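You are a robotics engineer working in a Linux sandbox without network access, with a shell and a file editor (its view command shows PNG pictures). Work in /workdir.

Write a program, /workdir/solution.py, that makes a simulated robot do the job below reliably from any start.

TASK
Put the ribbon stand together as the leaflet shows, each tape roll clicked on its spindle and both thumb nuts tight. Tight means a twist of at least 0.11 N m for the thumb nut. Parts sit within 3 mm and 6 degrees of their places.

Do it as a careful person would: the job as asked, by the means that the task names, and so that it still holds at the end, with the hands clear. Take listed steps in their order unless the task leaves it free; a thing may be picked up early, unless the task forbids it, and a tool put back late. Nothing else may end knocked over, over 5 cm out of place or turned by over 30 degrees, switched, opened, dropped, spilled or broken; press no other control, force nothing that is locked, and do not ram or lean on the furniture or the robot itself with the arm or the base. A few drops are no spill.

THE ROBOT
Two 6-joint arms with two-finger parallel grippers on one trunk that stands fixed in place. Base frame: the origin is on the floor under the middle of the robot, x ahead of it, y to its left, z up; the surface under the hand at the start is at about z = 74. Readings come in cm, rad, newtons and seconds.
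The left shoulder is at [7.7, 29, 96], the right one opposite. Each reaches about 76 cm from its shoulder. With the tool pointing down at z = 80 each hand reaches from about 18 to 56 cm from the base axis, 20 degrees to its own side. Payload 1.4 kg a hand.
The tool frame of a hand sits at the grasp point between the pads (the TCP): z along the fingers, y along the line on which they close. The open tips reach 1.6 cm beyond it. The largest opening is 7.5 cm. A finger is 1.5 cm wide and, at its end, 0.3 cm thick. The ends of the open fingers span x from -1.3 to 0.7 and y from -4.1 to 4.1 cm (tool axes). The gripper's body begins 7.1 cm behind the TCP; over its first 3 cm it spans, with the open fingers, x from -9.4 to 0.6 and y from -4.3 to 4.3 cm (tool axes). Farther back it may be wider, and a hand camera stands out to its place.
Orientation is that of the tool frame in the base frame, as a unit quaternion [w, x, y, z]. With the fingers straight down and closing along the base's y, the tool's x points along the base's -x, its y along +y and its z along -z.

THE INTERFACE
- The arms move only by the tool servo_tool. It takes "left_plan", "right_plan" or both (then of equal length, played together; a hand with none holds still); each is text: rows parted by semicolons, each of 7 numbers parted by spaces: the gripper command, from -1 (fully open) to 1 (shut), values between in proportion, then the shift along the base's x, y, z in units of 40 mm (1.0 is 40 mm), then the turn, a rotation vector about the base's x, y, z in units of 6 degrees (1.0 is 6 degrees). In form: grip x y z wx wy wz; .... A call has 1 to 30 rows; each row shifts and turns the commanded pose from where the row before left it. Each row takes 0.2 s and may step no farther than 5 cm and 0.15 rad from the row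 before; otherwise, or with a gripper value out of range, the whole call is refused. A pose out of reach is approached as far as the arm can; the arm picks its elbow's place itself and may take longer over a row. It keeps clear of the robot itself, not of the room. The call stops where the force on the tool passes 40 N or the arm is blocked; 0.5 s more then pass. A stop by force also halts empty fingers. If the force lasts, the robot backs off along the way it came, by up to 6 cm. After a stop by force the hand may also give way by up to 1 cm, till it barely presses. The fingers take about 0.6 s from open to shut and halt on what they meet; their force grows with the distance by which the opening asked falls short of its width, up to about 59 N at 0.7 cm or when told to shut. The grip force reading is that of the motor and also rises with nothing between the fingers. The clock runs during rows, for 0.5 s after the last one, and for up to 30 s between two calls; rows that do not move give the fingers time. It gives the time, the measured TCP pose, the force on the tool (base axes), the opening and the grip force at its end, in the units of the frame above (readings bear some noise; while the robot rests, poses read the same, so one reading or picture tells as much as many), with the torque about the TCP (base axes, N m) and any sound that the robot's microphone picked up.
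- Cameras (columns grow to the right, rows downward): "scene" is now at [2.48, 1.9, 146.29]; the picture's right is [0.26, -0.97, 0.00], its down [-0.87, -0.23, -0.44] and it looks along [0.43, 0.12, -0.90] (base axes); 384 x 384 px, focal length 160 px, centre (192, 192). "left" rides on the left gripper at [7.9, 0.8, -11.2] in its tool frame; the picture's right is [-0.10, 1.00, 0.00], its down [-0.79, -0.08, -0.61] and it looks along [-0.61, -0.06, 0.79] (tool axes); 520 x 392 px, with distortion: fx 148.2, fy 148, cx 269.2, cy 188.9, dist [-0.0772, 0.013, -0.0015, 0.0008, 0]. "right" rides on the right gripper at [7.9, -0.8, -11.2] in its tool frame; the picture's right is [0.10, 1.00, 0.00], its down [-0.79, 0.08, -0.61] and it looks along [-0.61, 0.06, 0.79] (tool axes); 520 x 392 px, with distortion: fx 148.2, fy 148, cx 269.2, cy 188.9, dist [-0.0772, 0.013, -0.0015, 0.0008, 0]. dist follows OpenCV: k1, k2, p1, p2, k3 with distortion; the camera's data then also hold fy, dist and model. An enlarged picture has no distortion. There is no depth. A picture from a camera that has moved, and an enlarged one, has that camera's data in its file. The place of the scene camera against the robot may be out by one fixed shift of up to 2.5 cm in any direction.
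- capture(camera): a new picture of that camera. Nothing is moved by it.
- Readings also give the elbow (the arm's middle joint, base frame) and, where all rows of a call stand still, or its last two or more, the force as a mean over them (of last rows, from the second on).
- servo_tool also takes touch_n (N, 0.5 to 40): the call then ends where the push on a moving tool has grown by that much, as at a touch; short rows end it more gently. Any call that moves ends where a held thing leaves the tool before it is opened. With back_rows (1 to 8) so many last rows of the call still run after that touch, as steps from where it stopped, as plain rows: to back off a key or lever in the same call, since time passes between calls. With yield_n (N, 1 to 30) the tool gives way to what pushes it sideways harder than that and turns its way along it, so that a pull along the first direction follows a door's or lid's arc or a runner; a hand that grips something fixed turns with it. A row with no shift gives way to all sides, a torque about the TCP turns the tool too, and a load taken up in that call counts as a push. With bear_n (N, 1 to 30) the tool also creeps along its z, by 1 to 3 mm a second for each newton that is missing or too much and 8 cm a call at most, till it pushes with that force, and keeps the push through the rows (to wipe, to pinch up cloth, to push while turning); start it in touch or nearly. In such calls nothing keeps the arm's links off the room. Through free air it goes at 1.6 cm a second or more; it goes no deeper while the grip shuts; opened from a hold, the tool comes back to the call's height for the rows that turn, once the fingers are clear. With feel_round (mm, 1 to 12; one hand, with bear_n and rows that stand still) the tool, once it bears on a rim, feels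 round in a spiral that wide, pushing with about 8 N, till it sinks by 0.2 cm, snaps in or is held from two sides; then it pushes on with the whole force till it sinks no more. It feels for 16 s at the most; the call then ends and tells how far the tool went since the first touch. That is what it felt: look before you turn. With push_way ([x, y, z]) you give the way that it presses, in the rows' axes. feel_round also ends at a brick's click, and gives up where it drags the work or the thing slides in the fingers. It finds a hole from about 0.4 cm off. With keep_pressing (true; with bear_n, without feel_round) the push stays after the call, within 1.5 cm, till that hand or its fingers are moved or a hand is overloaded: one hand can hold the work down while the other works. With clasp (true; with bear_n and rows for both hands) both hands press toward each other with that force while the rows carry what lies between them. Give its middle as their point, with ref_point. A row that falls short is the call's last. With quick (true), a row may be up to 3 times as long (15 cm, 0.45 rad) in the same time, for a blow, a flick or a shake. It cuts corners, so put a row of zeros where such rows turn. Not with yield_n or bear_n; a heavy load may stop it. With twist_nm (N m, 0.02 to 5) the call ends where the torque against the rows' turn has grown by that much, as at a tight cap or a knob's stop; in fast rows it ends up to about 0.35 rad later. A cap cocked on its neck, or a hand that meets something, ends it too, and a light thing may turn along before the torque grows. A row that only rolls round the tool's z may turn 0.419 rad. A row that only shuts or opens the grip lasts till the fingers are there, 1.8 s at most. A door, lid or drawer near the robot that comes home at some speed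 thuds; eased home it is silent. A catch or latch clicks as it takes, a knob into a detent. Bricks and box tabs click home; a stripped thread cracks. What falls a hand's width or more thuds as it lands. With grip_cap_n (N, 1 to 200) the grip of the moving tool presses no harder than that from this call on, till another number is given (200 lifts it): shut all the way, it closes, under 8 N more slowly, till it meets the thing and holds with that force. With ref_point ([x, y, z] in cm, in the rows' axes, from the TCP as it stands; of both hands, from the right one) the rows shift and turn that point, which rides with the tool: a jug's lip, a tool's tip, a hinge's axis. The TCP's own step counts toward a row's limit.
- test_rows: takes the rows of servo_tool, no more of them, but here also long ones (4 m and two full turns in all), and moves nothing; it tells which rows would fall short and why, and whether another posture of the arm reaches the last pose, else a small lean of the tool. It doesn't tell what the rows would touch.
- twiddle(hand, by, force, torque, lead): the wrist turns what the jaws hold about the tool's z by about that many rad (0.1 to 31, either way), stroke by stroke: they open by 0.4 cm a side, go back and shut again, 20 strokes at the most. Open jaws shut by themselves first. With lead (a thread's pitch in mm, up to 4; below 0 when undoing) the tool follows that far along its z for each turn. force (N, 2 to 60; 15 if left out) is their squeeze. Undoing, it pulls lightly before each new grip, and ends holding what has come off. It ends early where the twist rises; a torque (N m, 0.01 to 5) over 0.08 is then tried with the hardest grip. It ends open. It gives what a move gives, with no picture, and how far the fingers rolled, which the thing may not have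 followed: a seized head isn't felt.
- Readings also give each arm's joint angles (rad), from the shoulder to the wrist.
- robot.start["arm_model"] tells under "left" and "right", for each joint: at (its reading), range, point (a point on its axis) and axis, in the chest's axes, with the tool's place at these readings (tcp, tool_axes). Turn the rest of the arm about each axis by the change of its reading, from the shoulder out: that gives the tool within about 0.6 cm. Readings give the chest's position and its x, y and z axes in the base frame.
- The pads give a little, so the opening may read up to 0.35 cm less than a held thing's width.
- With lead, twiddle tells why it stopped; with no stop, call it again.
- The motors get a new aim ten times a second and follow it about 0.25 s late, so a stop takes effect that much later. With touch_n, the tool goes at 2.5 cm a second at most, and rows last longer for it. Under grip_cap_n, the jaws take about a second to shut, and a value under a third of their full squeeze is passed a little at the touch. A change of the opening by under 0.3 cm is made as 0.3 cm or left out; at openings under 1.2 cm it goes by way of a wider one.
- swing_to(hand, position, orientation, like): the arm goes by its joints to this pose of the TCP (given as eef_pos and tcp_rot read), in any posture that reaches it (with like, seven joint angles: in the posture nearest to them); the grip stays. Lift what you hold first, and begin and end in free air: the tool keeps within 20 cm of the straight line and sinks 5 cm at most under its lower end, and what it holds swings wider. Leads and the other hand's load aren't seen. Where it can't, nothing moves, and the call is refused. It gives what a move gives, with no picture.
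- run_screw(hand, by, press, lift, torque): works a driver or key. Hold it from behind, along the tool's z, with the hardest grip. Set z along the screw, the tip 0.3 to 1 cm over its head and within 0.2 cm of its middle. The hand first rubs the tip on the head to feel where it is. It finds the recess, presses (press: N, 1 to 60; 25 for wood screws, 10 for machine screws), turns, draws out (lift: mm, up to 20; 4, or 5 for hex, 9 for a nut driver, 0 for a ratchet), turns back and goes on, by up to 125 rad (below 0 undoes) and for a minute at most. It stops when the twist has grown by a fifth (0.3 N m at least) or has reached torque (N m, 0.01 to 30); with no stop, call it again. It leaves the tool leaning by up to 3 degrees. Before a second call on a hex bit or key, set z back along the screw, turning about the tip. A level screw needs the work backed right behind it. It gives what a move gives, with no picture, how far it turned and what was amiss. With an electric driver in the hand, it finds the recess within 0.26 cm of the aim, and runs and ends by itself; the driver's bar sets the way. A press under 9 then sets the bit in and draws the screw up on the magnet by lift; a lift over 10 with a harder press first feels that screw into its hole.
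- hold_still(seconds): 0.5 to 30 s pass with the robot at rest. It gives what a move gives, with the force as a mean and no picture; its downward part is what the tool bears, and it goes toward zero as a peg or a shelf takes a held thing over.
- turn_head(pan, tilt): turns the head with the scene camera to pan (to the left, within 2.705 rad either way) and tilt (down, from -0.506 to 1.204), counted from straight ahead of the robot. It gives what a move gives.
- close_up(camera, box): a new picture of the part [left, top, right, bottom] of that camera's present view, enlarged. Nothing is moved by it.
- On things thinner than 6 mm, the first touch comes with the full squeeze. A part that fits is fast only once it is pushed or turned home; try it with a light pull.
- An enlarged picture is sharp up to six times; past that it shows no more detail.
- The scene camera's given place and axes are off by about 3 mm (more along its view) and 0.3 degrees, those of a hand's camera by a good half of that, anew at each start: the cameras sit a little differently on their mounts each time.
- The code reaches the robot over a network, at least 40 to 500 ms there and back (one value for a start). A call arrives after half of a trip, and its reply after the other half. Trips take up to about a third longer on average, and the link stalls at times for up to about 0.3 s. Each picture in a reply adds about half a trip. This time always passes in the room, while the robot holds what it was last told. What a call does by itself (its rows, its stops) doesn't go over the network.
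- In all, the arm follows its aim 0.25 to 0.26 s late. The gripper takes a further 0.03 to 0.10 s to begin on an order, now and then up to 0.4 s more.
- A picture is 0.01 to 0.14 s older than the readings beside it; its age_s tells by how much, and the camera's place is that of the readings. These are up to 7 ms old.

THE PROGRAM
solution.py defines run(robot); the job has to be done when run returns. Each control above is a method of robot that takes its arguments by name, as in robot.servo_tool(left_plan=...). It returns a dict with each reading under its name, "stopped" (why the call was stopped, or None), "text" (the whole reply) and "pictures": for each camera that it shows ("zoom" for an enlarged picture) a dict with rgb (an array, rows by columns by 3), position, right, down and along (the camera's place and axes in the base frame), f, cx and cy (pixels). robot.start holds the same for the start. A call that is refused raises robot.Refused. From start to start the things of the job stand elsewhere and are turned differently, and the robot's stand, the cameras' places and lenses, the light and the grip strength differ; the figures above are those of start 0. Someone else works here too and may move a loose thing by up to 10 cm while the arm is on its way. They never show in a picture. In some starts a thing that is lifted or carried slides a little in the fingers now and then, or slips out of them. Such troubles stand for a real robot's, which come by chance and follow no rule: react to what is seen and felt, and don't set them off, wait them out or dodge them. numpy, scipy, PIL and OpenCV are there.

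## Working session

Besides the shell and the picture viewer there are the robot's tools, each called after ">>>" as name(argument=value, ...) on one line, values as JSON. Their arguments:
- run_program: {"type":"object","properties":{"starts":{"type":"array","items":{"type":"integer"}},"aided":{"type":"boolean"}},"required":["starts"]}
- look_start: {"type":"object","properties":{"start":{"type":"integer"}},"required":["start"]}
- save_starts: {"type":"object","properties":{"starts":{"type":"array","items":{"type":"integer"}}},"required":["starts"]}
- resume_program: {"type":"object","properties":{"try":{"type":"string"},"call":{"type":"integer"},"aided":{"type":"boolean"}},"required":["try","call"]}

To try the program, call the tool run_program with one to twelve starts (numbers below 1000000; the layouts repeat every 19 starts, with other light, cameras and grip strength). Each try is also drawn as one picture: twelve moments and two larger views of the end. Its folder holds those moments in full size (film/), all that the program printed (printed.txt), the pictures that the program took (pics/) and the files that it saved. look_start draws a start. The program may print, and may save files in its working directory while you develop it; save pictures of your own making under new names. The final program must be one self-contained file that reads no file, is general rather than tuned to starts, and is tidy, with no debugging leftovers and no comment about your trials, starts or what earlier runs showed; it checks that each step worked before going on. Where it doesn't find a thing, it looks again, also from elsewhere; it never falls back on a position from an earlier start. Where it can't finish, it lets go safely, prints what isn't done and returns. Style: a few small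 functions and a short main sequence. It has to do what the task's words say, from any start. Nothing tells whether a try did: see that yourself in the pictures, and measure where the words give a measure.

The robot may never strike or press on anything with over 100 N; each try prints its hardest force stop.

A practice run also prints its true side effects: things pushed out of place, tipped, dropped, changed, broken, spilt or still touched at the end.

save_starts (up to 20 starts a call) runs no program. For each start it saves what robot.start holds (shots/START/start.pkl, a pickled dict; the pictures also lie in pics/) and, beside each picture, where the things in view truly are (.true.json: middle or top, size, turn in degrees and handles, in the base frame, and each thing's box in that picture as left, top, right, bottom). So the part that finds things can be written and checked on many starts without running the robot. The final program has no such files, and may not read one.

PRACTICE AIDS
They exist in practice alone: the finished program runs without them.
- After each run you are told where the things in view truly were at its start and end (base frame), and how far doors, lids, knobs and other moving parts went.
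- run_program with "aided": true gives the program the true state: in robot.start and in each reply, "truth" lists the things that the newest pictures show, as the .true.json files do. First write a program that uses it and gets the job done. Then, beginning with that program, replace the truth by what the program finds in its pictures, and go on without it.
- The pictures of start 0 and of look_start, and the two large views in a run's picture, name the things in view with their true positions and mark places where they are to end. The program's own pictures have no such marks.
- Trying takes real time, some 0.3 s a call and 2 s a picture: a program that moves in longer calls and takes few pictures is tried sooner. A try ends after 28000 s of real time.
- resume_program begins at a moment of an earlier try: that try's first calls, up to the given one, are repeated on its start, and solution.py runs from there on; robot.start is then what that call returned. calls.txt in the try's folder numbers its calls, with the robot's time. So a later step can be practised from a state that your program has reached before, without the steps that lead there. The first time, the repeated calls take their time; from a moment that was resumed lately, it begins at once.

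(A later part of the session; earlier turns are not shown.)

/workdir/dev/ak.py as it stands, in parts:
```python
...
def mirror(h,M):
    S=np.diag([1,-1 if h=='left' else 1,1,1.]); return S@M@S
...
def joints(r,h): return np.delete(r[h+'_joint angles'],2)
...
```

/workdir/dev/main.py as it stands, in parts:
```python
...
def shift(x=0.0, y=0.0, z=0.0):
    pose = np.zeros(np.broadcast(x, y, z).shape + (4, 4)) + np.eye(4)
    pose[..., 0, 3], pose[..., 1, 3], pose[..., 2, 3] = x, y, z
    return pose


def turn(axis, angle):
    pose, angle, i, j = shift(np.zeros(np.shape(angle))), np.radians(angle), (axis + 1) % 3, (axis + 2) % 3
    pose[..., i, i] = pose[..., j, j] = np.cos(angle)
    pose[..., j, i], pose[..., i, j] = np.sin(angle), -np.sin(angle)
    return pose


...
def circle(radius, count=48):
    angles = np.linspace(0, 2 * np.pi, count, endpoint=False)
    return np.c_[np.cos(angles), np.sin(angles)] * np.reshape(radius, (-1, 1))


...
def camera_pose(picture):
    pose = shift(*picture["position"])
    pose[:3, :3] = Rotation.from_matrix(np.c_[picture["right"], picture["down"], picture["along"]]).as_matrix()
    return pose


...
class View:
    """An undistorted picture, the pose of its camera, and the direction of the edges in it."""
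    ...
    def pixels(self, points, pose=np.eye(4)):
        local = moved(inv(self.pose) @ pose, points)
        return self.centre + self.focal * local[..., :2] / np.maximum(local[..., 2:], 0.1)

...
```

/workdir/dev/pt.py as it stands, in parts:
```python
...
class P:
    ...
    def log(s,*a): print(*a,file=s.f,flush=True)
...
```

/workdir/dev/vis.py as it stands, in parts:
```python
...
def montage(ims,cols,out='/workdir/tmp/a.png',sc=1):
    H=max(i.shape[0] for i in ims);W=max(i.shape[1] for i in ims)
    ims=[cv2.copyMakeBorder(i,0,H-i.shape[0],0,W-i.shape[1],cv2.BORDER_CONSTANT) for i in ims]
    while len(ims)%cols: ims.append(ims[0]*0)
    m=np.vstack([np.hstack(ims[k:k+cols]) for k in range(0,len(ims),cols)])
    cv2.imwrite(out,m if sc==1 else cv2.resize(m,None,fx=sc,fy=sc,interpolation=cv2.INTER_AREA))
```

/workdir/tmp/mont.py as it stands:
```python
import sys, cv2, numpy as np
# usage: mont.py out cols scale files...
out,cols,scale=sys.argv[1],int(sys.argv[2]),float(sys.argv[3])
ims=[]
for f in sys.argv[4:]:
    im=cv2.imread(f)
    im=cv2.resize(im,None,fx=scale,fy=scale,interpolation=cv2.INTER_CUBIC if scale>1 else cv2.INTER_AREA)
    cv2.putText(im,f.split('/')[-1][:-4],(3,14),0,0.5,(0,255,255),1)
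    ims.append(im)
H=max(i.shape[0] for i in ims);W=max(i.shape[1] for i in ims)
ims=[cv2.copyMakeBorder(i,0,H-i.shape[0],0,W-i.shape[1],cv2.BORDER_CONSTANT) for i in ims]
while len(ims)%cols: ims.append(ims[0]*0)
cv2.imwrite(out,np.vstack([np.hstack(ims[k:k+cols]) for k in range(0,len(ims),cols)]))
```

```bash
cd /workdir; cat tmp/col.py; cat tmp/m6.py; cat tmp/t1.py; cat tmp/plan.py; cat tmp/logm.py; ls shots/0 shots/0/pics; python3 -c "
import json;print(json.dumps(json.load(open('shots/0/pics/000_scene.true.json')))[:5000])"
```

```text
import sys,pickle,cv2; sys.path.insert(0,'/workdir/dev')
from ak import *; from ef import camT,pix,ap,sample
np.set_printoptions(precision=2,suppress=True,linewidth=170)
ims=[];S={}
for k in list(range(19))+[1000]:
    L=pickle.load(open((f'runs/005_start{k}' if k<10 else f'runs/008_start{k}')+'/log.pkl','rb'))
    X,Y=np.meshgrid(np.arange(84,10,-1/3),np.arange(66,-50,-1/3),indexing='ij'); P=np.stack([X,Y,0*X+76],-1)
    im=None
    for e in L[:8]:
        p=e['pic']; uv=pix(p,ap(inv(camT(p)),P)); s=sample(p['rgb'],uv); ok=((uv>1)&(uv<383)).all(-1)
        im=s if im is None else np.where(ok[...,None],s,im)
    f=im.astype(np.float32); c=f[60:170,60:200].reshape(-1,3); c=c[np.ptp(c,axis=1)<.3*c.max(1)]; w=np.median(c,0)
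    g=f/w; hsv=cv2.cvtColor(g.astype(np.float32),cv2.COLOR_RGB2HSV)
    ims.append(np.clip(g*140,0,255).astype(np.uint8)[...,::-1]); print(k,w,end='; ')
    for t in L[0]['truth']:
        n=t['name'].split()[0]; x,y,_=t['centre']
        m=(np.hypot(X-x,Y-y)<(6 if n=='ribbon' else 4))&(hsv[...,1]>.3)
        if n in('tear','tape','spacer'): m&=hsv[...,0]<60; n='wood'
        if m.sum()>5: S.setdefault(n,[]).append(np.median(np.c_[(hsv[m][:,0]+30)%360-30,hsv[m][:,1:]],0))
for n,v in S.items(): print(n,np.min(v,0),np.median(v,0),np.max(v,0))
cv2.imwrite('tmp/a.png',np.vstack([np.hstack(ims[k:k+4]) for k in range(0,20,4)]))
import sys; sys.path.insert(0,'/workdir/dev')
from ef import *; from dl import *
from scipy.optimize import least_squares
V=pickle.load(open('/workdir/tmp/m5.pkl','rb'))
def axes(h,st,am):
    a=am[h]; M=T(None,[0,0,96]); out=[]
    for i,q in enumerate(st[h+'_joint angles']):
        if i==2: continue
        w=np.array(a['axis'][i]); w/=np.linalg.norm(w); c=np.array(a['point'][i]); out.append((M[:3,:3]@w,ap(M,c)))
        R=Rot.from_rotvec(w*(q-a['at'][i])).as_matrix(); M=M@T(R,c-R@c)
    return out,ap(M,np.array(a['tcp']))
np.set_printoptions(linewidth=200,suppress=True,precision=2)
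for run in ('006_start6','006_start1'):
  am=pickle.load(open(f'/workdir/shots/{run[9:]}/start.pkl','rb'))['arm_model']
  for h in ('left','right'):
    vs=[v for v in V if v['run']==run and v['h']==h]
    for v in vs:
        v['ax'],t=axes(h,v['e']['state'],am); v['tcp']=np.array(v['e']['state'][h+'_eef_pos']); v['fk']=t-v['tcp']
        v['C']=camT(v['e']['pic'])
        com=v['ax'][5][1]*.6+v['tcp']*.4
        v['tau']=[sum(m*np.cross(x-c,[0,0,-1])@w for m,x,j in ((1.0,com,5),(0.8,v['ax'][3][1],2),(0.8,v['ax'][2][1],1)) if j>=i)/30 for i,(w,c) in enumerate(v['ax'])]
    def err(x,v,sag):
        E=np.eye(4)
        for i,(w,c) in enumerate(v['ax']):
            R=Rot.from_rotvec(w*np.radians(x[i]+sag*x[15+i]*v['tau'][i]*(1 if i<3 else 10))).as_matrix(); E=E@T(R,c-R@c)
        Ct=E@v['C']@tw(np.r_[x[6:9],np.radians(x[9:12])])
        Bt=v['B']@tw(np.r_[x[12:14],0,0,0,np.radians(x[14])])
        D=Bt@inv(v['M'])@inv(Ct)
        return np.r_[ap(D,v['tcp'])-v['tcp'],np.degrees(Rot.from_matrix(D[:3,:3]).as_rotvec())]
    for sag in (0,1):
        f=lambda x:np.r_[np.concatenate([err(x,v,sag)/[.1,.1,.1,.3,.3,.3] for v in vs]),x[:6]/3,x[6:9]/.2,x[9:12]/.2,x[12:14]/.05,x[14]/.3,x[15:]/2]
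        r=least_squares(f,np.zeros(21),loss='soft_l1'); e=np.array([err(r.x,v,sag) for v in vs])
        print(run,h,'q',r.x[:6],'cam',r.x[6:12],'sag',r.x[15:],'\n   rms',e.std(0),'med',np.median(abs(e),0),'fk',np.std([v['fk'] for v in vs],0))
    if h=='right' and run=='006_start6': print(e)
import sys,pickle,time; sys.path.insert(0,'/workdir/dev')
from main import *; import ak; from vis import *
np.set_printoptions(precision=2,suppress=True,linewidth=170)
OFF={'left':np.radians([0.4,-0.25,0.9,-1.7,0.32,-0.45]),'right':np.radians([0.15,1.38,-0.84,1.54,2.23,-1.87])}
L=pickle.load(open('/workdir/runs/011_start6/log.pkl','rb')); ims=[]
for i,kind,P in ((3,'spool',shift(44.6,23.5,74)),(5,'nut',shift(36.5,19.2,74)),(7,'roll',shift(22.4,26.8,74)),(9,'base',shift(40.5,1,74)@turn(Z,-90)),(17,'cheek',shift(48.1,-25.9,75.8)@turn(Z,-1))):
    e=L[i]; h=e['cam']; q=ak.joints(e['state'],h); v=View(e['pic'],ak.fk(h,q+OFF[h])@inv(ak.fk(h,q))@camera_pose(e['pic']))
    part=Part(kind,kind,P); t=time.time()
    M,f=fit([v],part,P,doubt(P,(v.pose,[.3,.3,.3,.5,.5,.5]),(P,[.2,.2,0,0,0,10 if kind=='nut' else 1])))
    print(kind,between(P,M),f,time.time()-t); ims.append(overlay(v,[(part,M,(0,255,0))],sc=1.4))
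montage(ims,3)
import pickle,cv2,numpy as np,glob
col={'pink':(180,105,255),'gold':(0,190,230),'purple':(200,0,130),'teal':(150,150,0),'red':(0,0,220),'green':(0,160,0),'thumb':(0,0,255),'stand':(0,220,220),'tear':(60,60,60),'tape':(150,150,150),'spacer':(0,0,0),'ribbon':(140,60,20)}
ims=[];S=3.2
def P(x,y): return (int((62-y)*S),int((82-x)*S))
for k in range(19):
    L=pickle.load(open((f'runs/005_start{k}' if k<10 else f'runs/008_start{k}')+'/log.pkl','rb'))
    im=np.full((int(70*S),int(112*S),3),255,np.uint8)
    for s in (1,-1):
        for r,c in ((49,(0,180,0)),(61.7,(0,160,255)),(67.5,(0,0,255))): cv2.circle(im,P(6,30*s),int(r*S),c,1)
    for e in L:
      for t in e['truth']:
        c=col[t['name'].split()[0]]; x,y,_=t['centre']; a,b,_=t['size']; w=np.radians(t['yaw'])
        R=np.array([[np.cos(w),-np.sin(w)],[np.sin(w),np.cos(w)]])
        if a==b: cv2.circle(im,P(x,y),int(a/2*S),c,-1)
        else:
            cv2.fillPoly(im,[np.array([P(*(R@[i*a/2,j*b/2]+[x,y])) for i,j in((1,1),(1,-1),(-1,-1),(-1,1))])],c)
            if a>20:
                for px in(1.8,9.3): cv2.circle(im,P(*(R@[px,.5]+[x,y])),3,(255,255,255),-1)
    cv2.putText(im,str(k),(3,18),0,.7,(0,0,0),2); cv2.rectangle(im,(0,0),im.shape[1::-1],(0,0,0)); ims.append(im)
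ims.append(ims[0]*0)
cv2.imwrite('tmp/a.png',np.vstack([np.hstack(ims[k:k+4]) for k in range(0,20,4)]))
import sys,pickle,cv2,numpy as np,re
# usage: logm.py run regex cols scale [gain]
L=pickle.load(open(f'/workdir/runs/{sys.argv[1]}/log.pkl','rb')); cols=int(sys.argv[3]); sc=float(sys.argv[4]); gain=float(sys.argv[5]) if len(sys.argv)>5 else 1
ims=[]
for i,e in enumerate(L):
    if re.fullmatch(sys.argv[2],e['tag']):
        im=cv2.resize(np.clip(e['pic']['rgb'][:,:,::-1]*float(gain),0,255).astype(np.uint8),None,fx=sc,fy=sc,interpolation=cv2.INTER_CUBIC if sc>1 else cv2.INTER_AREA)
        cv2.putText(im,f"{i} {e['tag']}",(3,14),0,0.5,(0,255,255),1); ims.append(im)
H=max(i.shape[0] for i in ims);W=max(i.shape[1] for i in ims)
ims=[cv2.copyMakeBorder(i,0,H-i.shape[0],0,W-i.shape[1],cv2.BORDER_CONSTANT) for i in ims]
while len(ims)%cols: ims.append(ims[0]*0)
cv2.imwrite('/workdir/tmp/a.png',np.vstack([np.hstack(ims[k:k+cols]) for k in range(0,len(ims),cols)]))
shots/0:
pics
start.pkl

shots/0/pics:
000_left.json
000_left.png
000_left.true.json
000_right.json
000_right.png
000_right.true.json
000_scene.json
000_scene.png
000_scene.true.json
{"time_s": 0.0, "things": [{"name": "ribbon stand base", "centre": [43.7, 15.2, 78.3], "size": [27.0, 13.0, 8.6], "yaw": 15.0, "tilt": 0, "foot_top_z": [74.0, 82.6], "box": [177, 158, 204, 202]}, {"name": "stand cheek", "centre": [49.6, -10.5, 77.7], "size": [1.0, 11.2, 6.3], "yaw": -90.0, "tilt": 0, "foot_top_z": [74.6, 80.9], "box": [239, 166, 246, 187]}, {"name": "stand cheek", "centre": [49.5, -14.7, 77.7], "size": [1.0, 11.2, 6.3], "yaw": -90.0, "tilt": 0, "foot_top_z": [74.6, 80.9], "box": [247, 168, 252, 189]}, {"name": "stand cheek", "centre": [49.5, -18.9, 77.7], "size": [1.0, 11.2, 6.3], "yaw": -90.0, "tilt": 0, "foot_top_z":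 [74.6, 80.9], "box": [256, 170, 263, 191]}, {"name": "tear bar", "centre": [40.9, -15.7, 76.5], "size": [9.8, 0.6, 3.0], "yaw": -90.0, "tilt": 0, "foot_top_z": [75.0, 78.0], "box": [240, 190, 262, 198]}, {"name": "tape spindle", "centre": [36.2, -11.7, 77.0], "size": [3.2, 3.2, 3.3], "yaw": -90.0, "tilt": 0, "foot_top_z": [75.3, 78.6], "box": [237, 198, 244, 205]}, {"name": "tape spindle", "centre": [36.1, -19.2, 77.0], "size": [3.2, 3.2, 3.3], "yaw": -90.0, "tilt": 0, "foot_top_z": [75.3, 78.6], "box": [253, 201, 261, 209]}, {"name": "pink ribbon spool", "centre": [35.5, 44.8, 75.1], "size": [5.7, 5.7, 2.2], "yaw": 28.0, "tilt": 0, "foot_top_z": [74.0, 76.2], "box": [126, 173, 138, 184]}, {"name": "gold ribbon spool", "centre": [26.4, 33.9, 75.1], "size": [5.7, 5.7, 2.2], "yaw": -58.0, "tilt": 0, "foot_top_z": [74.0, 76.2], "box": [138, 192, 151, 205]}, {"name": "purple ribbon spool", "centre": [54.9, 37.1, 75.1], "size": [5.7, 5.7, 2.2], "yaw": 141.0, "tilt": 0, "foot_top_z": [74.0, 76.2], "box": [153, 148, 164, 158]}, {"name": "teal ribbon spool", "centre": [42.3, 32.5, 75.1], "size": [5.7, 5.7, 2.2], "yaw": 143.0, "tilt": 0, "foot_top_z": [74.0, 76.2], "box": [153, 167, 164, 178]}, {"name": "spacer ring", "centre": [30.2, -11.6, 77.0], "size": [4.0, 4.0, 0.8], "yaw": -90.0, "tilt": 0, "foot_top_z": [76.6, 77.4], "box": [235, 208, 244, 217]}, {"name": "spacer ring", "centre": [30.1, -19.1, 77.0], "size": [4.0, 4.0, 0.8], "yaw": -90.0, "tilt": 0, "foot_top_z": [76.6, 77.4], "box": [251, 212, 261, 221]}, {"name": "red tape roll", "centre": [23.2, 19.1, 74.9], "size": [5.8, 5.8, 1.9], "yaw": -91.0, "tilt": 0, "foot_top_z": [74.0, 75.9], "box": [165, 205, 178, 218]}, {"name": "green tape roll", "centre": [20.7, -3.2, 74.9], "size": [5.8, 5.8, 1.9], "yaw": -67.0, "tilt":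 0, "foot_top_z": [74.0, 75.9], "box": [210, 222, 223, 234]}, {"name": "thumb nut", "centre": [30.8, 0.9, 74.9], "size": [3.0, 3.0, 1.8], "yaw": -21.0, "tilt": 0, "foot_top_z": [74.0, 75.8], "box": [209, 203, 215, 209]}]}
```

View /workdir/start0/pics/000_scene.png

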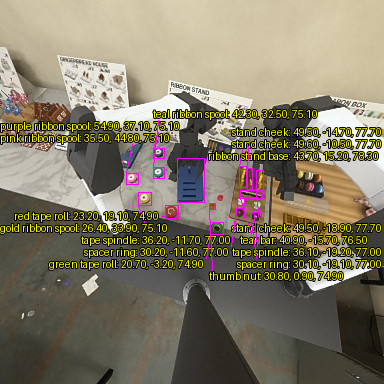

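```bash
cd /workdir; python3 tmp/col.py | tail -12; python3 -c "
import pickle
L=pickle.load(open('runs/005_start6/log.pkl','rb'))
for e in L: print(e['tag'],e['pic']['f'],e['pic']['rgb'].shape,e['pic']['position'],e['pic']['cx'],e['pic']['cy'],e['pic']['along'], e.keys())
"; cat runs/005_start6/calls.txt | cut -c1-260
```

```text
0 [155. 150. 139.]; 1 [137. 128. 118.]; 2 [154. 151. 143.]; 3 [129. 123. 120.]; 4 [137. 134. 131.]; 5 [126. 125. 117.]; 6 [133. 123. 114.]; 7 [115. 118. 117.]; 8 [149. 136. 124.]; 9 [135. 125. 112.]; 10 [138. 123. 106.]; 11 [160. 150. 144.]; 12 [135. 128. 125.]; 13 [136. 121. 110.]; 14 [138. 124. 113.]; 15 [130. 125. 119.]; 16 [164. 163. 156.]; 17 [147. 139. 131.]; 18 [129. 128. 125.]; 1000 [159. 154. 151.]; ribbon [221.01   0.55   0.67] [221.57   0.57   0.73] [222.27   0.59   0.76]
stand [30.54  0.53  0.55] [35.36  0.67  0.65] [46.4   0.92  0.84]
wood [28.92  0.44  0.63] [30.39  0.48  0.82] [32.45  0.52  0.93]
pink [-25.45   0.44   1.24] [-24.16   0.46   1.35] [-22.12   0.48   1.49]
gold [42.69  0.62  1.1 ] [44.13  0.66  1.25] [45.16  0.71  1.33]
purple [265.05   0.54   0.8 ] [266.66   0.56   0.94] [268.64   0.6    1.03]
teal [183.07   0.62   0.8 ] [185.02   0.66   0.89] [186.26   0.71   0.98]
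red [1.55 0.72 0.98] [2.1  0.76 1.13] [2.44 0.78 1.28]
green [123.51   0.52   0.57] [128.73   0.55   0.83] [130.61   0.57   0.92]
thumb [1.67 0.66 0.88] [2.35 0.75 1.12] [3.5  0.79 1.17]
full 150.7 (384, 384, 3) [  2.85   0.39 146.39] 192.0 192.0 [ 0.4546  0.0234 -0.8904] dict_keys(['tag', 'cam', 'pic', 'state', 'truth'])
mid 361.7 (384, 384, 3) [  2.85   0.39 146.39] 204.0 228.0 [ 0.4546  0.0234 -0.8904] dict_keys(['tag', 'cam', 'pic', 'state', 'truth'])
tile 688.9 (384, 384, 3) [  2.85   0.39 146.39] 443.4 146.3 [ 0.4546  0.0234 -0.8904] dict_keys(['tag', 'cam', 'pic', 'state', 'truth'])
tile 688.9 (384, 384, 3) [  2.85   0.39 146.39] 205.7 137.1 [ 0.4546  0.0234 -0.8904] dict_keys(['tag', 'cam', 'pic', 'state', 'truth'])
tile 688.9 (384, 384, 3) [  2.85   0.39 146.39] -41.1 123.4 [ 0.4546  0.0234 -0.8904] dict_keys(['tag', 'cam', 'pic', 'state', 'truth'])
tile 688.9 (384, 384, 3) [  2.85   0.39 146.39] 393.1 356.6 [ 0.4546  0.0234 -0.8904] dict_keys(['tag', 'cam', 'pic', 'state', 'truth'])
tile 688.9 (384, 384, 3) [  2.85   0.39 146.39] 192.0 347.4 [ 0.4546  0.0234 -0.8904] dict_keys(['tag', 'cam', 'pic', 'state', 'truth'])
tile 688.9 (384, 384, 3) [  2.85   0.39 146.39] -13.7 338.3 [ 0.4546  0.0234 -0.8904] dict_keys(['tag', 'cam', 'pic', 'state', 'truth'])
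leaf 602.8 (384, 384, 3) [  2.85   0.39 146.39] 152.0 404.0 [ 0.4546  0.0234 -0.8904] dict_keys(['tag', 'cam', 'pic', 'state', 'truth'])
1 3.6 s servo_tool
2 6.9 s servo_tool
3 8.1 s turn_head
4 8.2 s capture
5 8.4 s close_up
6 8.6 s close_up
7 8.9 s close_up
8 9.1 s close_up
9 9.3 s close_up
10 9.5 s close_up
11 9.8 s close_up
12 10.0 s close_up
```

View /workdir/tmp/a.png

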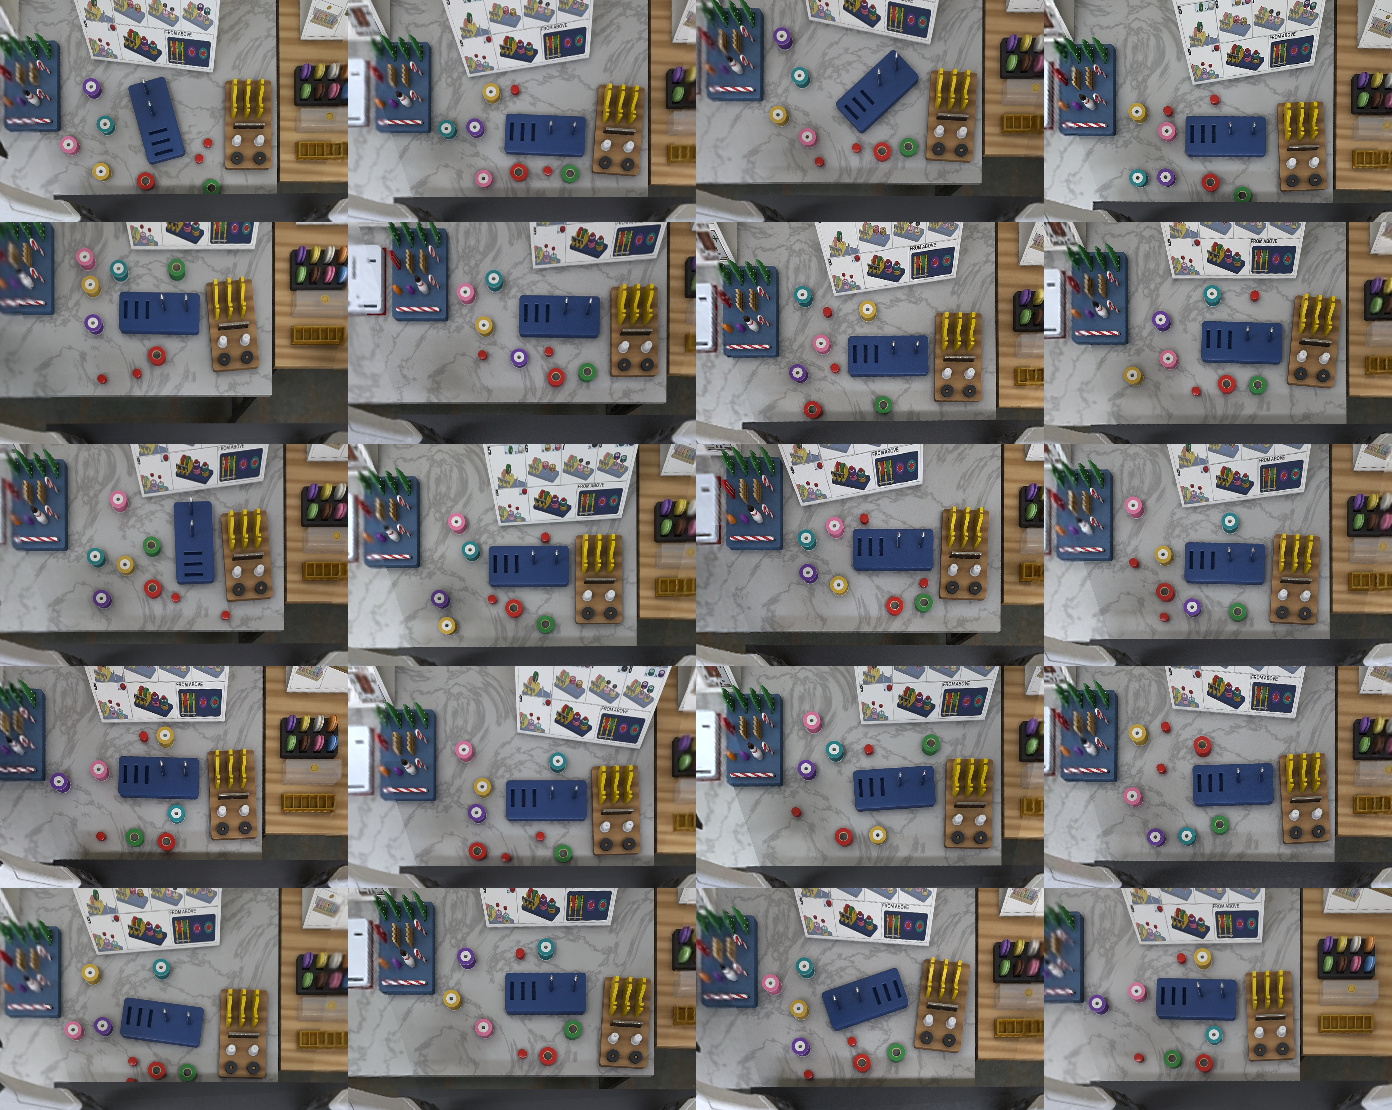

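```bash
cd /workdir; ls runs/028_start6 runs/028_start6/film runs/027_start6/film; python3 -c "
import pickle
for k in (0,3,7,12):
    s=pickle.load(open(f'shots/{k}/start.pkl','rb')); print(s['chest position'],s['chest axes'],[x for x in s if 'head' in x], s['pictures']['left']['f'],s['pictures']['left']['cx'],s['pictures']['scene']['f'])
print(s.keys()); print({k:v for k,v in s['pictures']['left'].items() if k!='rgb'})
L=pickle.load(open('runs/011_start6/log.pkl','rb')); print([(i,e['tag']) for i,e in enumerate(L)]); print(L[3]['state'].keys())
L=pickle.load(open('runs/007_start6/log.pkl','rb')); print([(i,e['tag']) for i,e in enumerate(L)])
L=pickle.load(open('runs/004_start17/log.pkl','rb')); print([(i,e['tag']) for i,e in enumerate(L)])
"; cat solution.py
```

```text
runs/027_start6/film:
00_0s.png
01_9s.png
02_9s.png
03_15s.png
04_26s.png
05_31s.png
06_31s.png
07_36s.png
08_42s.png
09_52s.png
10_52s.png
11_52s.png

runs/028_start6:
calls.txt
film
film.png
log.pkl
out.txt
pics
printed.txt
solution.py

runs/028_start6/film:
00_0s.png
01_0s.png
02_5s.png
03_5s.png
04_5s.png
05_5s.png
06_15s.png
07_15s.png
08_15s.png
09_15s.png
10_15s.png
11_15s.png
[-0.02, 0.01, 96.01] [[1.0, 0.0004, 0.0], [-0.0004, 1.0, 0.0], [0.0, 0.0, 1.0]] ['head pan, tilt'] 148.2 269.2 159.6
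[-0.01, -0.01, 96.01] [[1.0, 0.0, 0.0], [0.0, 1.0, 0.0], [0.0, 0.0, 1.0]] ['head pan, tilt'] 148.2 269.2 147.0
[-0.01, 0.01, 95.99] [[1.0, 0.0004, 0.0], [-0.0004, 1.0, 0.0], [0.0, 0.0, 1.0]] ['head pan, tilt'] 148.2 269.2 186.6
[0.0, 0.01, 96.01] [[1.0, 0.0004, 0.0], [-0.0004, 1.0, 0.0], [0.0, 0.0, 1.0]] ['head pan, tilt'] 148.2 269.2 157.5
dict_keys(['stopped', 'text', 't', 'left_eef_pos', 'left_tcp_rot', 'left_force', 'left_ft_torque', 'left_grip_width', 'left_gripper_force', 'left_joint angles', 'left_elbow', 'right_eef_pos', 'right_tcp_rot', 'right_force', 'right_ft_torque', 'right_grip_width', 'right_gripper_force', 'right_joint angles', 'right_elbow', 'chest position', 'chest axes', 'head pan, tilt', 'pictures', 'arm_model'])
{'position': array([ 25.62,  21.36, 107.55]), 'right': array([0.0985, 0.9952, 0.001 ]), 'down': array([ 0.7995, -0.0797,  0.5953]), 'along': array([ 0.5925, -0.0579, -0.8036]), 'f': 148.2, 'cx': 269.2, 'cy': 188.9, 'fy': 148.0, 'dist': array([-0.0772,  0.013 , -0.0015,  0.0008,  0.    ]), 'model': 'radial', 'age_s': 0.097}
[(0, 'raw'), (1, 'leaf'), (2, 'raw'), (3, 'spool'), (4, 'raw'), (5, 'nut'), (6, 'raw'), (7, 'roll'), (8, 'raw'), (9, 'post'), (10, 's'), (11, 'g1'), (12, 's'), (13, 'g2'), (14, 's'), (15, 'g3'), (16, 'raw'), (17, 'cheekside')]
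dict_keys(['stopped', 'text', 't', 'left_eef_pos', 'left_tcp_rot', 'left_force', 'left_mean force', 'left_ft_torque', 'left_grip_width', 'left_gripper_force', 'left_joint angles', 'left_elbow', 'right_eef_pos', 'right_tcp_rot', 'right_force', 'right_mean force', 'right_ft_torque', 'right_grip_width', 'right_gripper_force', 'right_joint angles', 'right_elbow', "left joints allow a turn about the tool's z of", 'chest position', 'chest axes', 'head pan, tilt', 'truth'])
[(0, 'cheek_pre'), (1, 'cheek_grip'), (2, 's'), (3, 'cheek'), (4, 's'), (5, 'cheek'), (6, 'cheek_own'), (7, 'bar_pre'), (8, 'bar_grip'), (9, 's'), (10, 'bar'), (11, 's'), (12, 'bar'), (13, 'bar_own'), (14, 'spindle_pre'), (15, 'spindle_grip'), (16, 's'), (17, 'spindle'), (18, 's'), (19, 'spindle'), (20, 'spindle_own'), (21, 'ring_pre'), (22, 'ring_grip'), (23, 's'), (24, 'ring'), (25, 's'), (26, 'ring'), (27, 'ring_own')]
import sys,time; sys.path.insert(0,'/workdir/dev')
from pt import *
import re
def run(robot):
    p=P(robot)
    try: test(p)
    finally: p.save()
def test(p):
    p.go('left',down([22,50,100])); h='right'
    for y,yaw,pitch in((0,0,0),(0,90,0),(0,-40,-25),(-20,0,0),(-20,90,0),(-20,0,-25),(-20,140,0)):
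        out=[]
        for z in (75.8,79,82,86,90):
            A=pose(p.r,h); Ms=[A,down([33,y,z],yaw,pitch)]+[down([32-k*.75,y,z],yaw,pitch) for k in range(28)]
            t=p.robot.test_rows(right_plan=';'.join(row(0,a,b) for a,b in zip(Ms,Ms[1:])))['text']; m=re.search(r'\(row (\d+): ([^;]*)',t)
            out.append((z,32-(int(m[1])-2)*.75,m[2][-12:]) if m else t[:20])
        p.log(y,yaw,pitch,out)
    p.go(h,down([35,-5,88],100,35)); p.truth(h,'base')Traceback (most recent call last):
  File "<string>", line 8, in <module>
    L=pickle.load(open('runs/004_start17/log.pkl','rb')); print([(i,e['tag']) for i,e in enumerate(L)])
                                                                    ~^^^^^^^
KeyError: 'tag'
```

```bash
cd /workdir; cat runs/028_start6/out.txt | cut -c1-250; python3 tmp/mont.py tmp/a.png 3 0.7 runs/027_start6/film/0[1345].png runs/027_start6/film/0[1345]_*.png runs/027_start6/film/07_36s.png runs/028_start6/film/11_15s.png 2>&1 | tail -1;  python3 tmp/mont.py tmp/a.png 3 0.7 runs/027_start6/film/0[1345]_*.png runs/027_start6/film/07_36s.png runs/028_start6/film/11_15s.png; python3 tmp/logm.py 007_start6 '.*_pre|.*_own' 4 0.7 1.3; cp tmp/a.png tmp/b.png;  python3 tmp/mont.py tmp/a.png 3 0.7 runs/027_start6/film/0[1345]_*.png runs/027_start6/film/07_36s.png runs/028_start6/film/11_15s.png
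```

```text
0 0 0 [(75.8, 16.25, "robot's body"), (79, 16.25, "robot's body"), (82, 16.25, "robot's body"), (86, 16.25, "robot's body"), 'every row is in reac']
0 90 0 [(75.8, 22.25, "robot's body"), (79, 22.25, "robot's body"), (82, 21.5, "robot's body"), (86, 20.0, "robot's body"), 'every row is in reac']
0 -40 -25 [(75.8, 18.5, "robot's body"), (79, 19.25, "robot's body"), (82, 19.25, "robot's body"), (86, 19.25, "robot's body"), 'every row is in reac']
-20 0 0 [(75.8, 18.5, "robot's body"), (79, 16.25, "robot's body"), (82, 16.25, "robot's body"), (86, 16.25, "robot's body"), (90, 11.75, "robot's body")]
-20 90 0 [(75.8, 22.25, "robot's body"), (79, 22.25, "robot's body"), (82, 21.5, "robot's body"), (86, 20.0, "robot's body"), (90, 11.75, "robot's body")]
-20 0 -25 [(75.8, 14.75, "robot's body"), (79, 16.25, "robot's body"), (82, 17.0, "robot's body"), (86, 17.0, "robot's body"), 'every row is in reac']
-20 140 0 [(75.8, 26.75, "robot's body"), (79, 26.75, "robot's body"), (82, 23.75, "robot's body"), (86, 20.0, "robot's body"), (90, 14.0, "robot's body")]
truth base [([40.5, 1.0, 78.3], -90.0, 0)]
```

View /workdir/tmp/a.png

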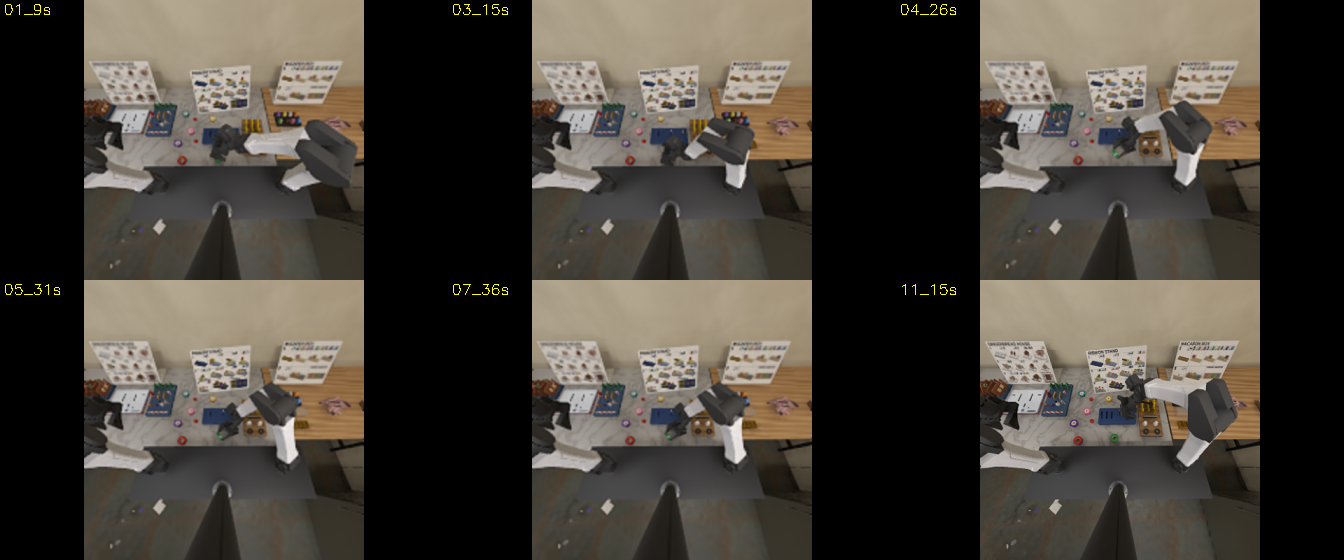

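View /workdir/tmp/b.png

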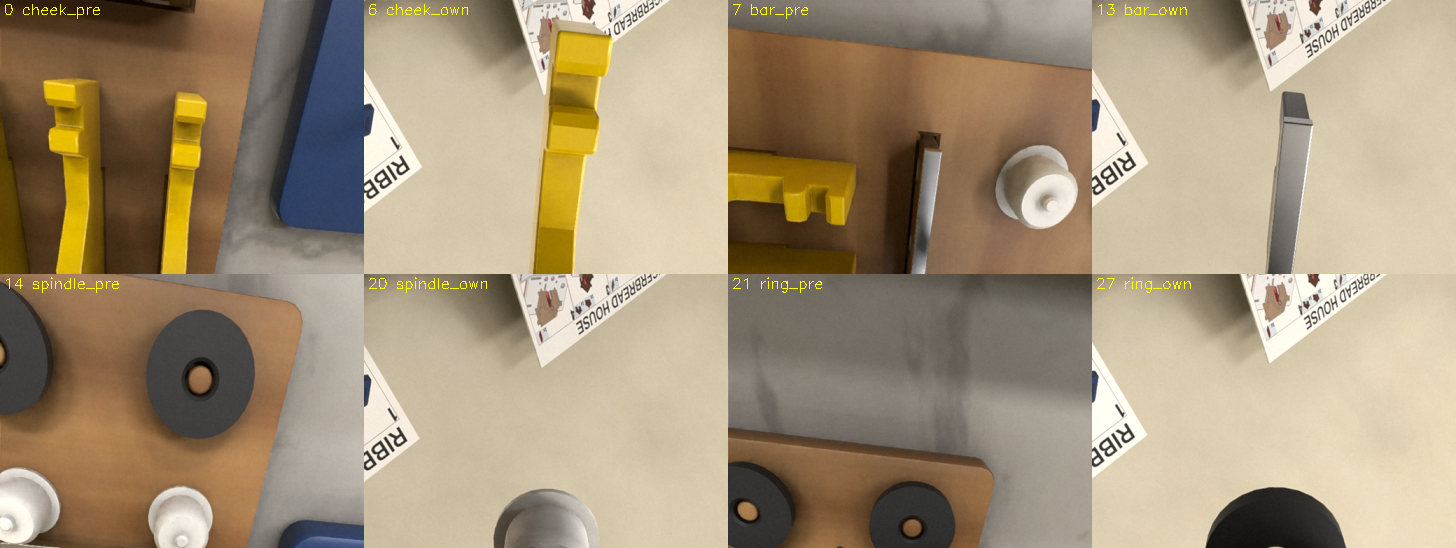

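```bash
cd /workdir; python3 - <<'E'
import pickle,sys,cv2; sys.path.insert(0,'dev')
from main import *; import ak; from vis import *
ims=[]
def marks(p,st):
    v=View(p,camera_pose(p)); im=cv2.resize(np.clip(v.rgb[...,::-1]*1.6,0,255).astype(np.uint8),None,fx=1.2,fy=1.2)
    for h in('left','right'):
        q=ak.joints(st,h); M=np.eye(4); F=[]
        for k,(pp,a) in enumerate(ak.LINKS): M=M@ak.shift(*pp)@ak.turn(a,q[k]); F.append(ak.mirror(h,M))
        for k,pt,c in ((2,(0,0,0),(255,0,0)),(3,(0,0,0),(255,0,0)),(4,(0,0,0),(0,255,0)),(4,(10,0,0),(0,0,255)),(4,(-10,0,0),(0,255,255))):
            u=v.pixels(np.array([pt],float),F[k])[0]*1.2; cv2.circle(im,(int(u[0]),int(u[1])),4,c,-1)
    return im
for k in (0,3):
    s=pickle.load(open(f'shots/{k}/start.pkl','rb')); p=dict(s['pictures']['scene']); 
    p['rgb']=cv2.resize(p['rgb'][70:262,96:288],None,fx=2,fy=2,interpolation=cv2.INTER_CUBIC); p['f']*=2; p['cx']=(p['cx']-96)*2; p['cy']=(p['cy']-70)*2
    ims.append(marks(p,s))
for r in('011_start6',):
    for e in pickle.load(open(f'runs/{r}/log.pkl','rb')):
        if e['tag'] in('s','g1','g2','g3') and e['cam']=='scene': ims.append(marks(e['pic'],e['state']))
montage(ims[:6],3)
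E
python3 tmp/mont.py tmp/b.png 1 0.6 runs/028_start6/film.png
```

```text
(no output)
```

View /workdir/tmp/a.png

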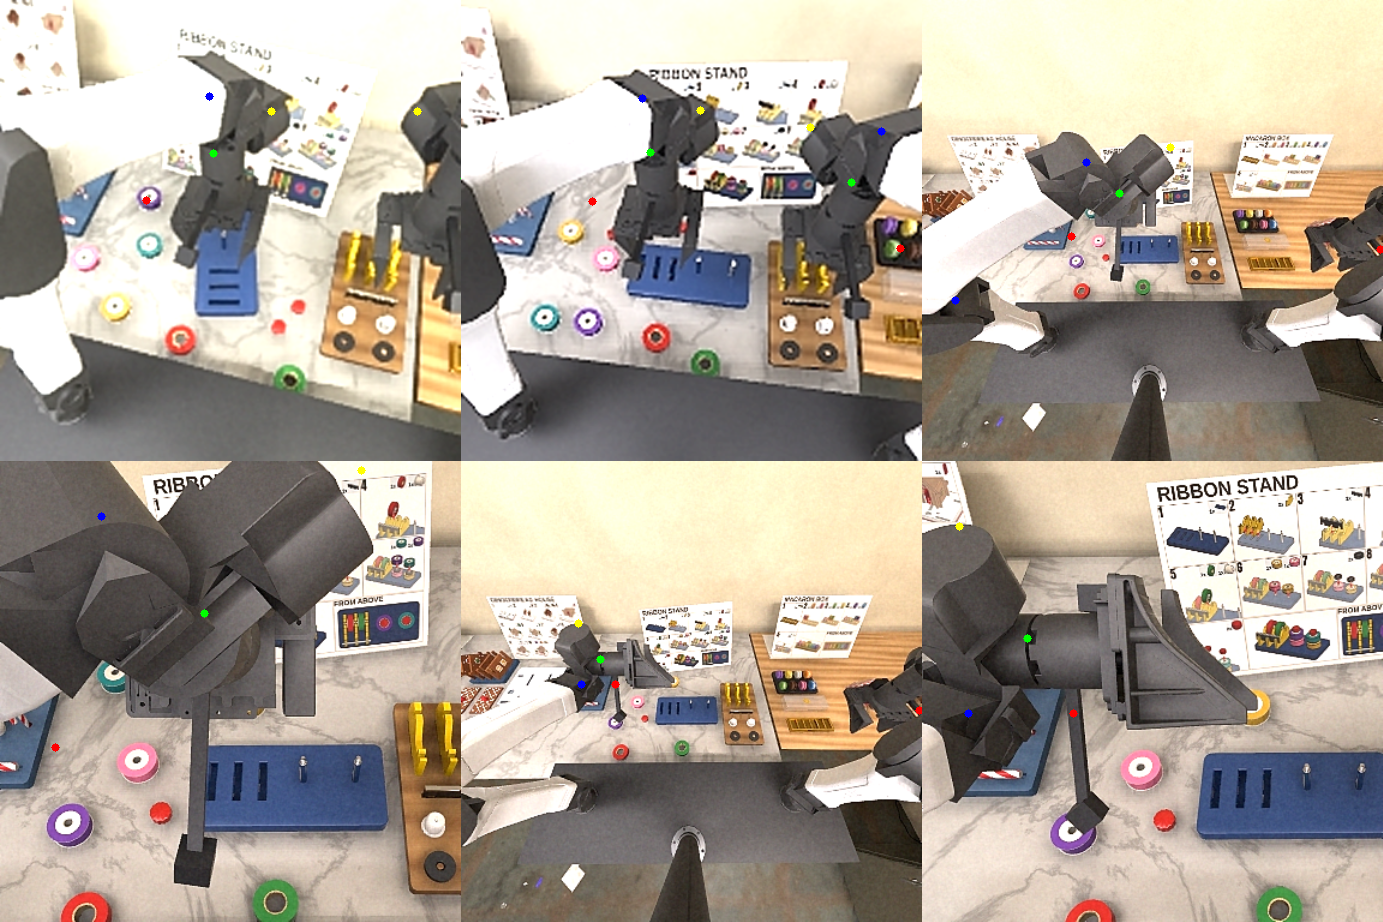

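View /workdir/tmp/b.png

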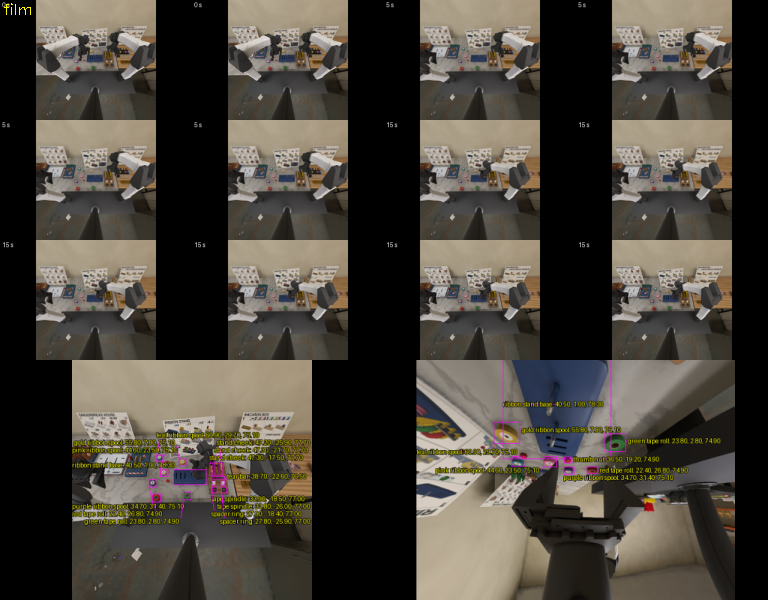

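```bash
cd /workdir
grep -l snap runs/*/out.txt; for r in 024 026; do sed -n '8,60p' runs/${r}_start6/solution.py; done; grep -n -B8 -A3 snap runs/024_start6/out.txt | cut -c1-260 | head -40; sed -n '8,60p' runs/023_start6/solution.py
```

```text
runs/024_start6/out.txt
    p.go('left',down([22,50,100])); h='right'; xy=np.array([33.8,-26])
    p.pick(h,(23.8,2.8,75.9),60,7.5,up=83); p.goto(h,down([*xy,81.5],0))
    t=p.truth(h,'green',xy); d=np.array(t['centre'])-p.at(h)[:3,3]; p.zoom(h,[169,108,369,258],'roll')
    p.lower(h,down(np.r_[xy,79.3]-d,0),.5); t=p.truth(h,'green',xy); d=np.array(t['centre'])-p.at(h)[:3,3]; p.lower(h,down(np.r_[xy,78.9]-d,0),.3)
    for k in range(14):
        p.by(h,np.array([0,0,-.7]),n=1); p.log(p.at(h)[:3,3],p.r['right_force'],p.short()[1]); p.truth(h,'green',xy)
        if 'click' in p.r['text']: break
    p.truth(h,'spindle',xy); p.zoom(h,[169,108,369,258],'roll')
    p.fine(h,shift(0,0,.1)@p.at(h)); p.by(h,np.array([0,0,4]),n=4); p.by(h,np.array([0,0,4]),n=4); p.truth(h,'spindle',xy); p.truth(h,'green',xy)
    p.go('left',down([22,50,100])); h='right'; xy=np.array([23.8,2.8])
    G=down([23.8,2.6,75.65],85,45); p.go(h,shift(0,0,10)@G); p.go(h,shift(0,0,3)@G); p.log(p.at(h)[:3,3]); p.lower(h,G,1); p.log(p.at(h)[:3,3]); p.zoom(h,[169,108,369,258],'held');p.grip(h,0); p.truth(h,'green',xy)
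    p.go(h,shift(0,0,10)@G); t=p.truth(h,'green',xy); d=inv(p.at(h))@[*t['centre'],1]; p.log(d); p.zoom(h,[169,108,369,258],'held')
    for yaw,xy in((150,[26,0]),(-45,[26,0]),(-60,[27,-3])):
        G=down([*xy,76.95],yaw,-45)@shift(*-d[:3]); A=pose(p.r,h); Ms=[A,*fk(h,np.linspace(p.q(h),ik(h,shift(0,0,5)@G)-OFF[h],28)[1:])]
        p.log(yaw,p.robot.test_rows(right_plan=';'.join(row(1,a,b) for a,b in zip(Ms,Ms[1:])))['text'][:300])
    p.go(h,shift(0,0,6)@G); p.log(p.at(h),G); p.truth(h,'green',xy); p.go(h,shift(0,0,2)@G); p.lower(h,G,.8); p.truth(h,'green',xy)
    p.zoom(h,[169,108,369,258],'set'); p.grip(h,7.5); p.truth(h,'green',xy); p.by(h,np.array([0,0,6]),n=3); p.truth(h,'green',xy); p.zoom(h,[169,108,369,258],'free')
    p.r=p.robot.hold_still(seconds=5); p.truth(h,'green',xy)
7-[ 33.47 -26.64  78.09] [0.3, 0.4, 0.7] []
8-truth green [([33.7, -26.0, 77.5], -141.0, 2)]
9-[ 33.46 -26.62  77.71] [-0.9, 0.3, 4.9] []
10-truth green [([33.7, -26.0, 77.1], -141.0, 2)]
11-[ 33.43 -26.58  77.66] [-1.1, -0.6, 8.9] []
12-truth green [([33.7, -26.0, 77.1], -141.0, 1)]
13-[ 33.43 -26.6   77.58] [-2.9, 0.0, 13.8] []
14-truth green [([33.7, -26.0, 77.1], -141.0, 1)]
15:[ 33.48 -26.62  77.45] [-1.5, 0.1, 17.7] ['heard: snap']
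16-truth green [([33.7, -26.0, 77.0], -141.0, 1)]
17-[ 33.52 -26.53  77.4 ] [-1.9, -0.9, 26.6] []
18-truth green [([33.8, -26.0, 77.0], -141.0, 1)]
    h='right'; xy=np.array([33.8,-26])
    p.pick(h,(23.8,2.8,75.9),60,7.5,up=83); p.goto(h,down([*xy,81.5],0))
    t=p.truth(h,'green',xy); d=np.array(t['centre'])-p.at(h)[:3,3]; p.zoom(h,[169,108,369,258],'roll')
    p.lower(h,down(np.r_[xy,79.3]-d,0),.5); t=p.truth(h,'green',xy); d=np.array(t['centre'])-p.at(h)[:3,3]; p.lower(h,down(np.r_[xy,78.9]-d,0),.3)
    for k in range(14):
        p.by(h,np.array([0,0,-.7]),n=1); p.log(p.at(h)[:3,3],p.r['right_force'],p.short()[1]); p.truth(h,'green',xy)
        if 'click' in p.r['text']: break
    p.truth(h,'spindle',xy); p.zoom(h,[169,108,369,258],'roll')
    p.fine(h,shift(0,0,.1)@p.at(h)); p.by(h,np.array([0,0,4]),n=4); p.by(h,np.array([0,0,4]),n=4); p.truth(h,'spindle',xy); p.truth(h,'green',xy)
```

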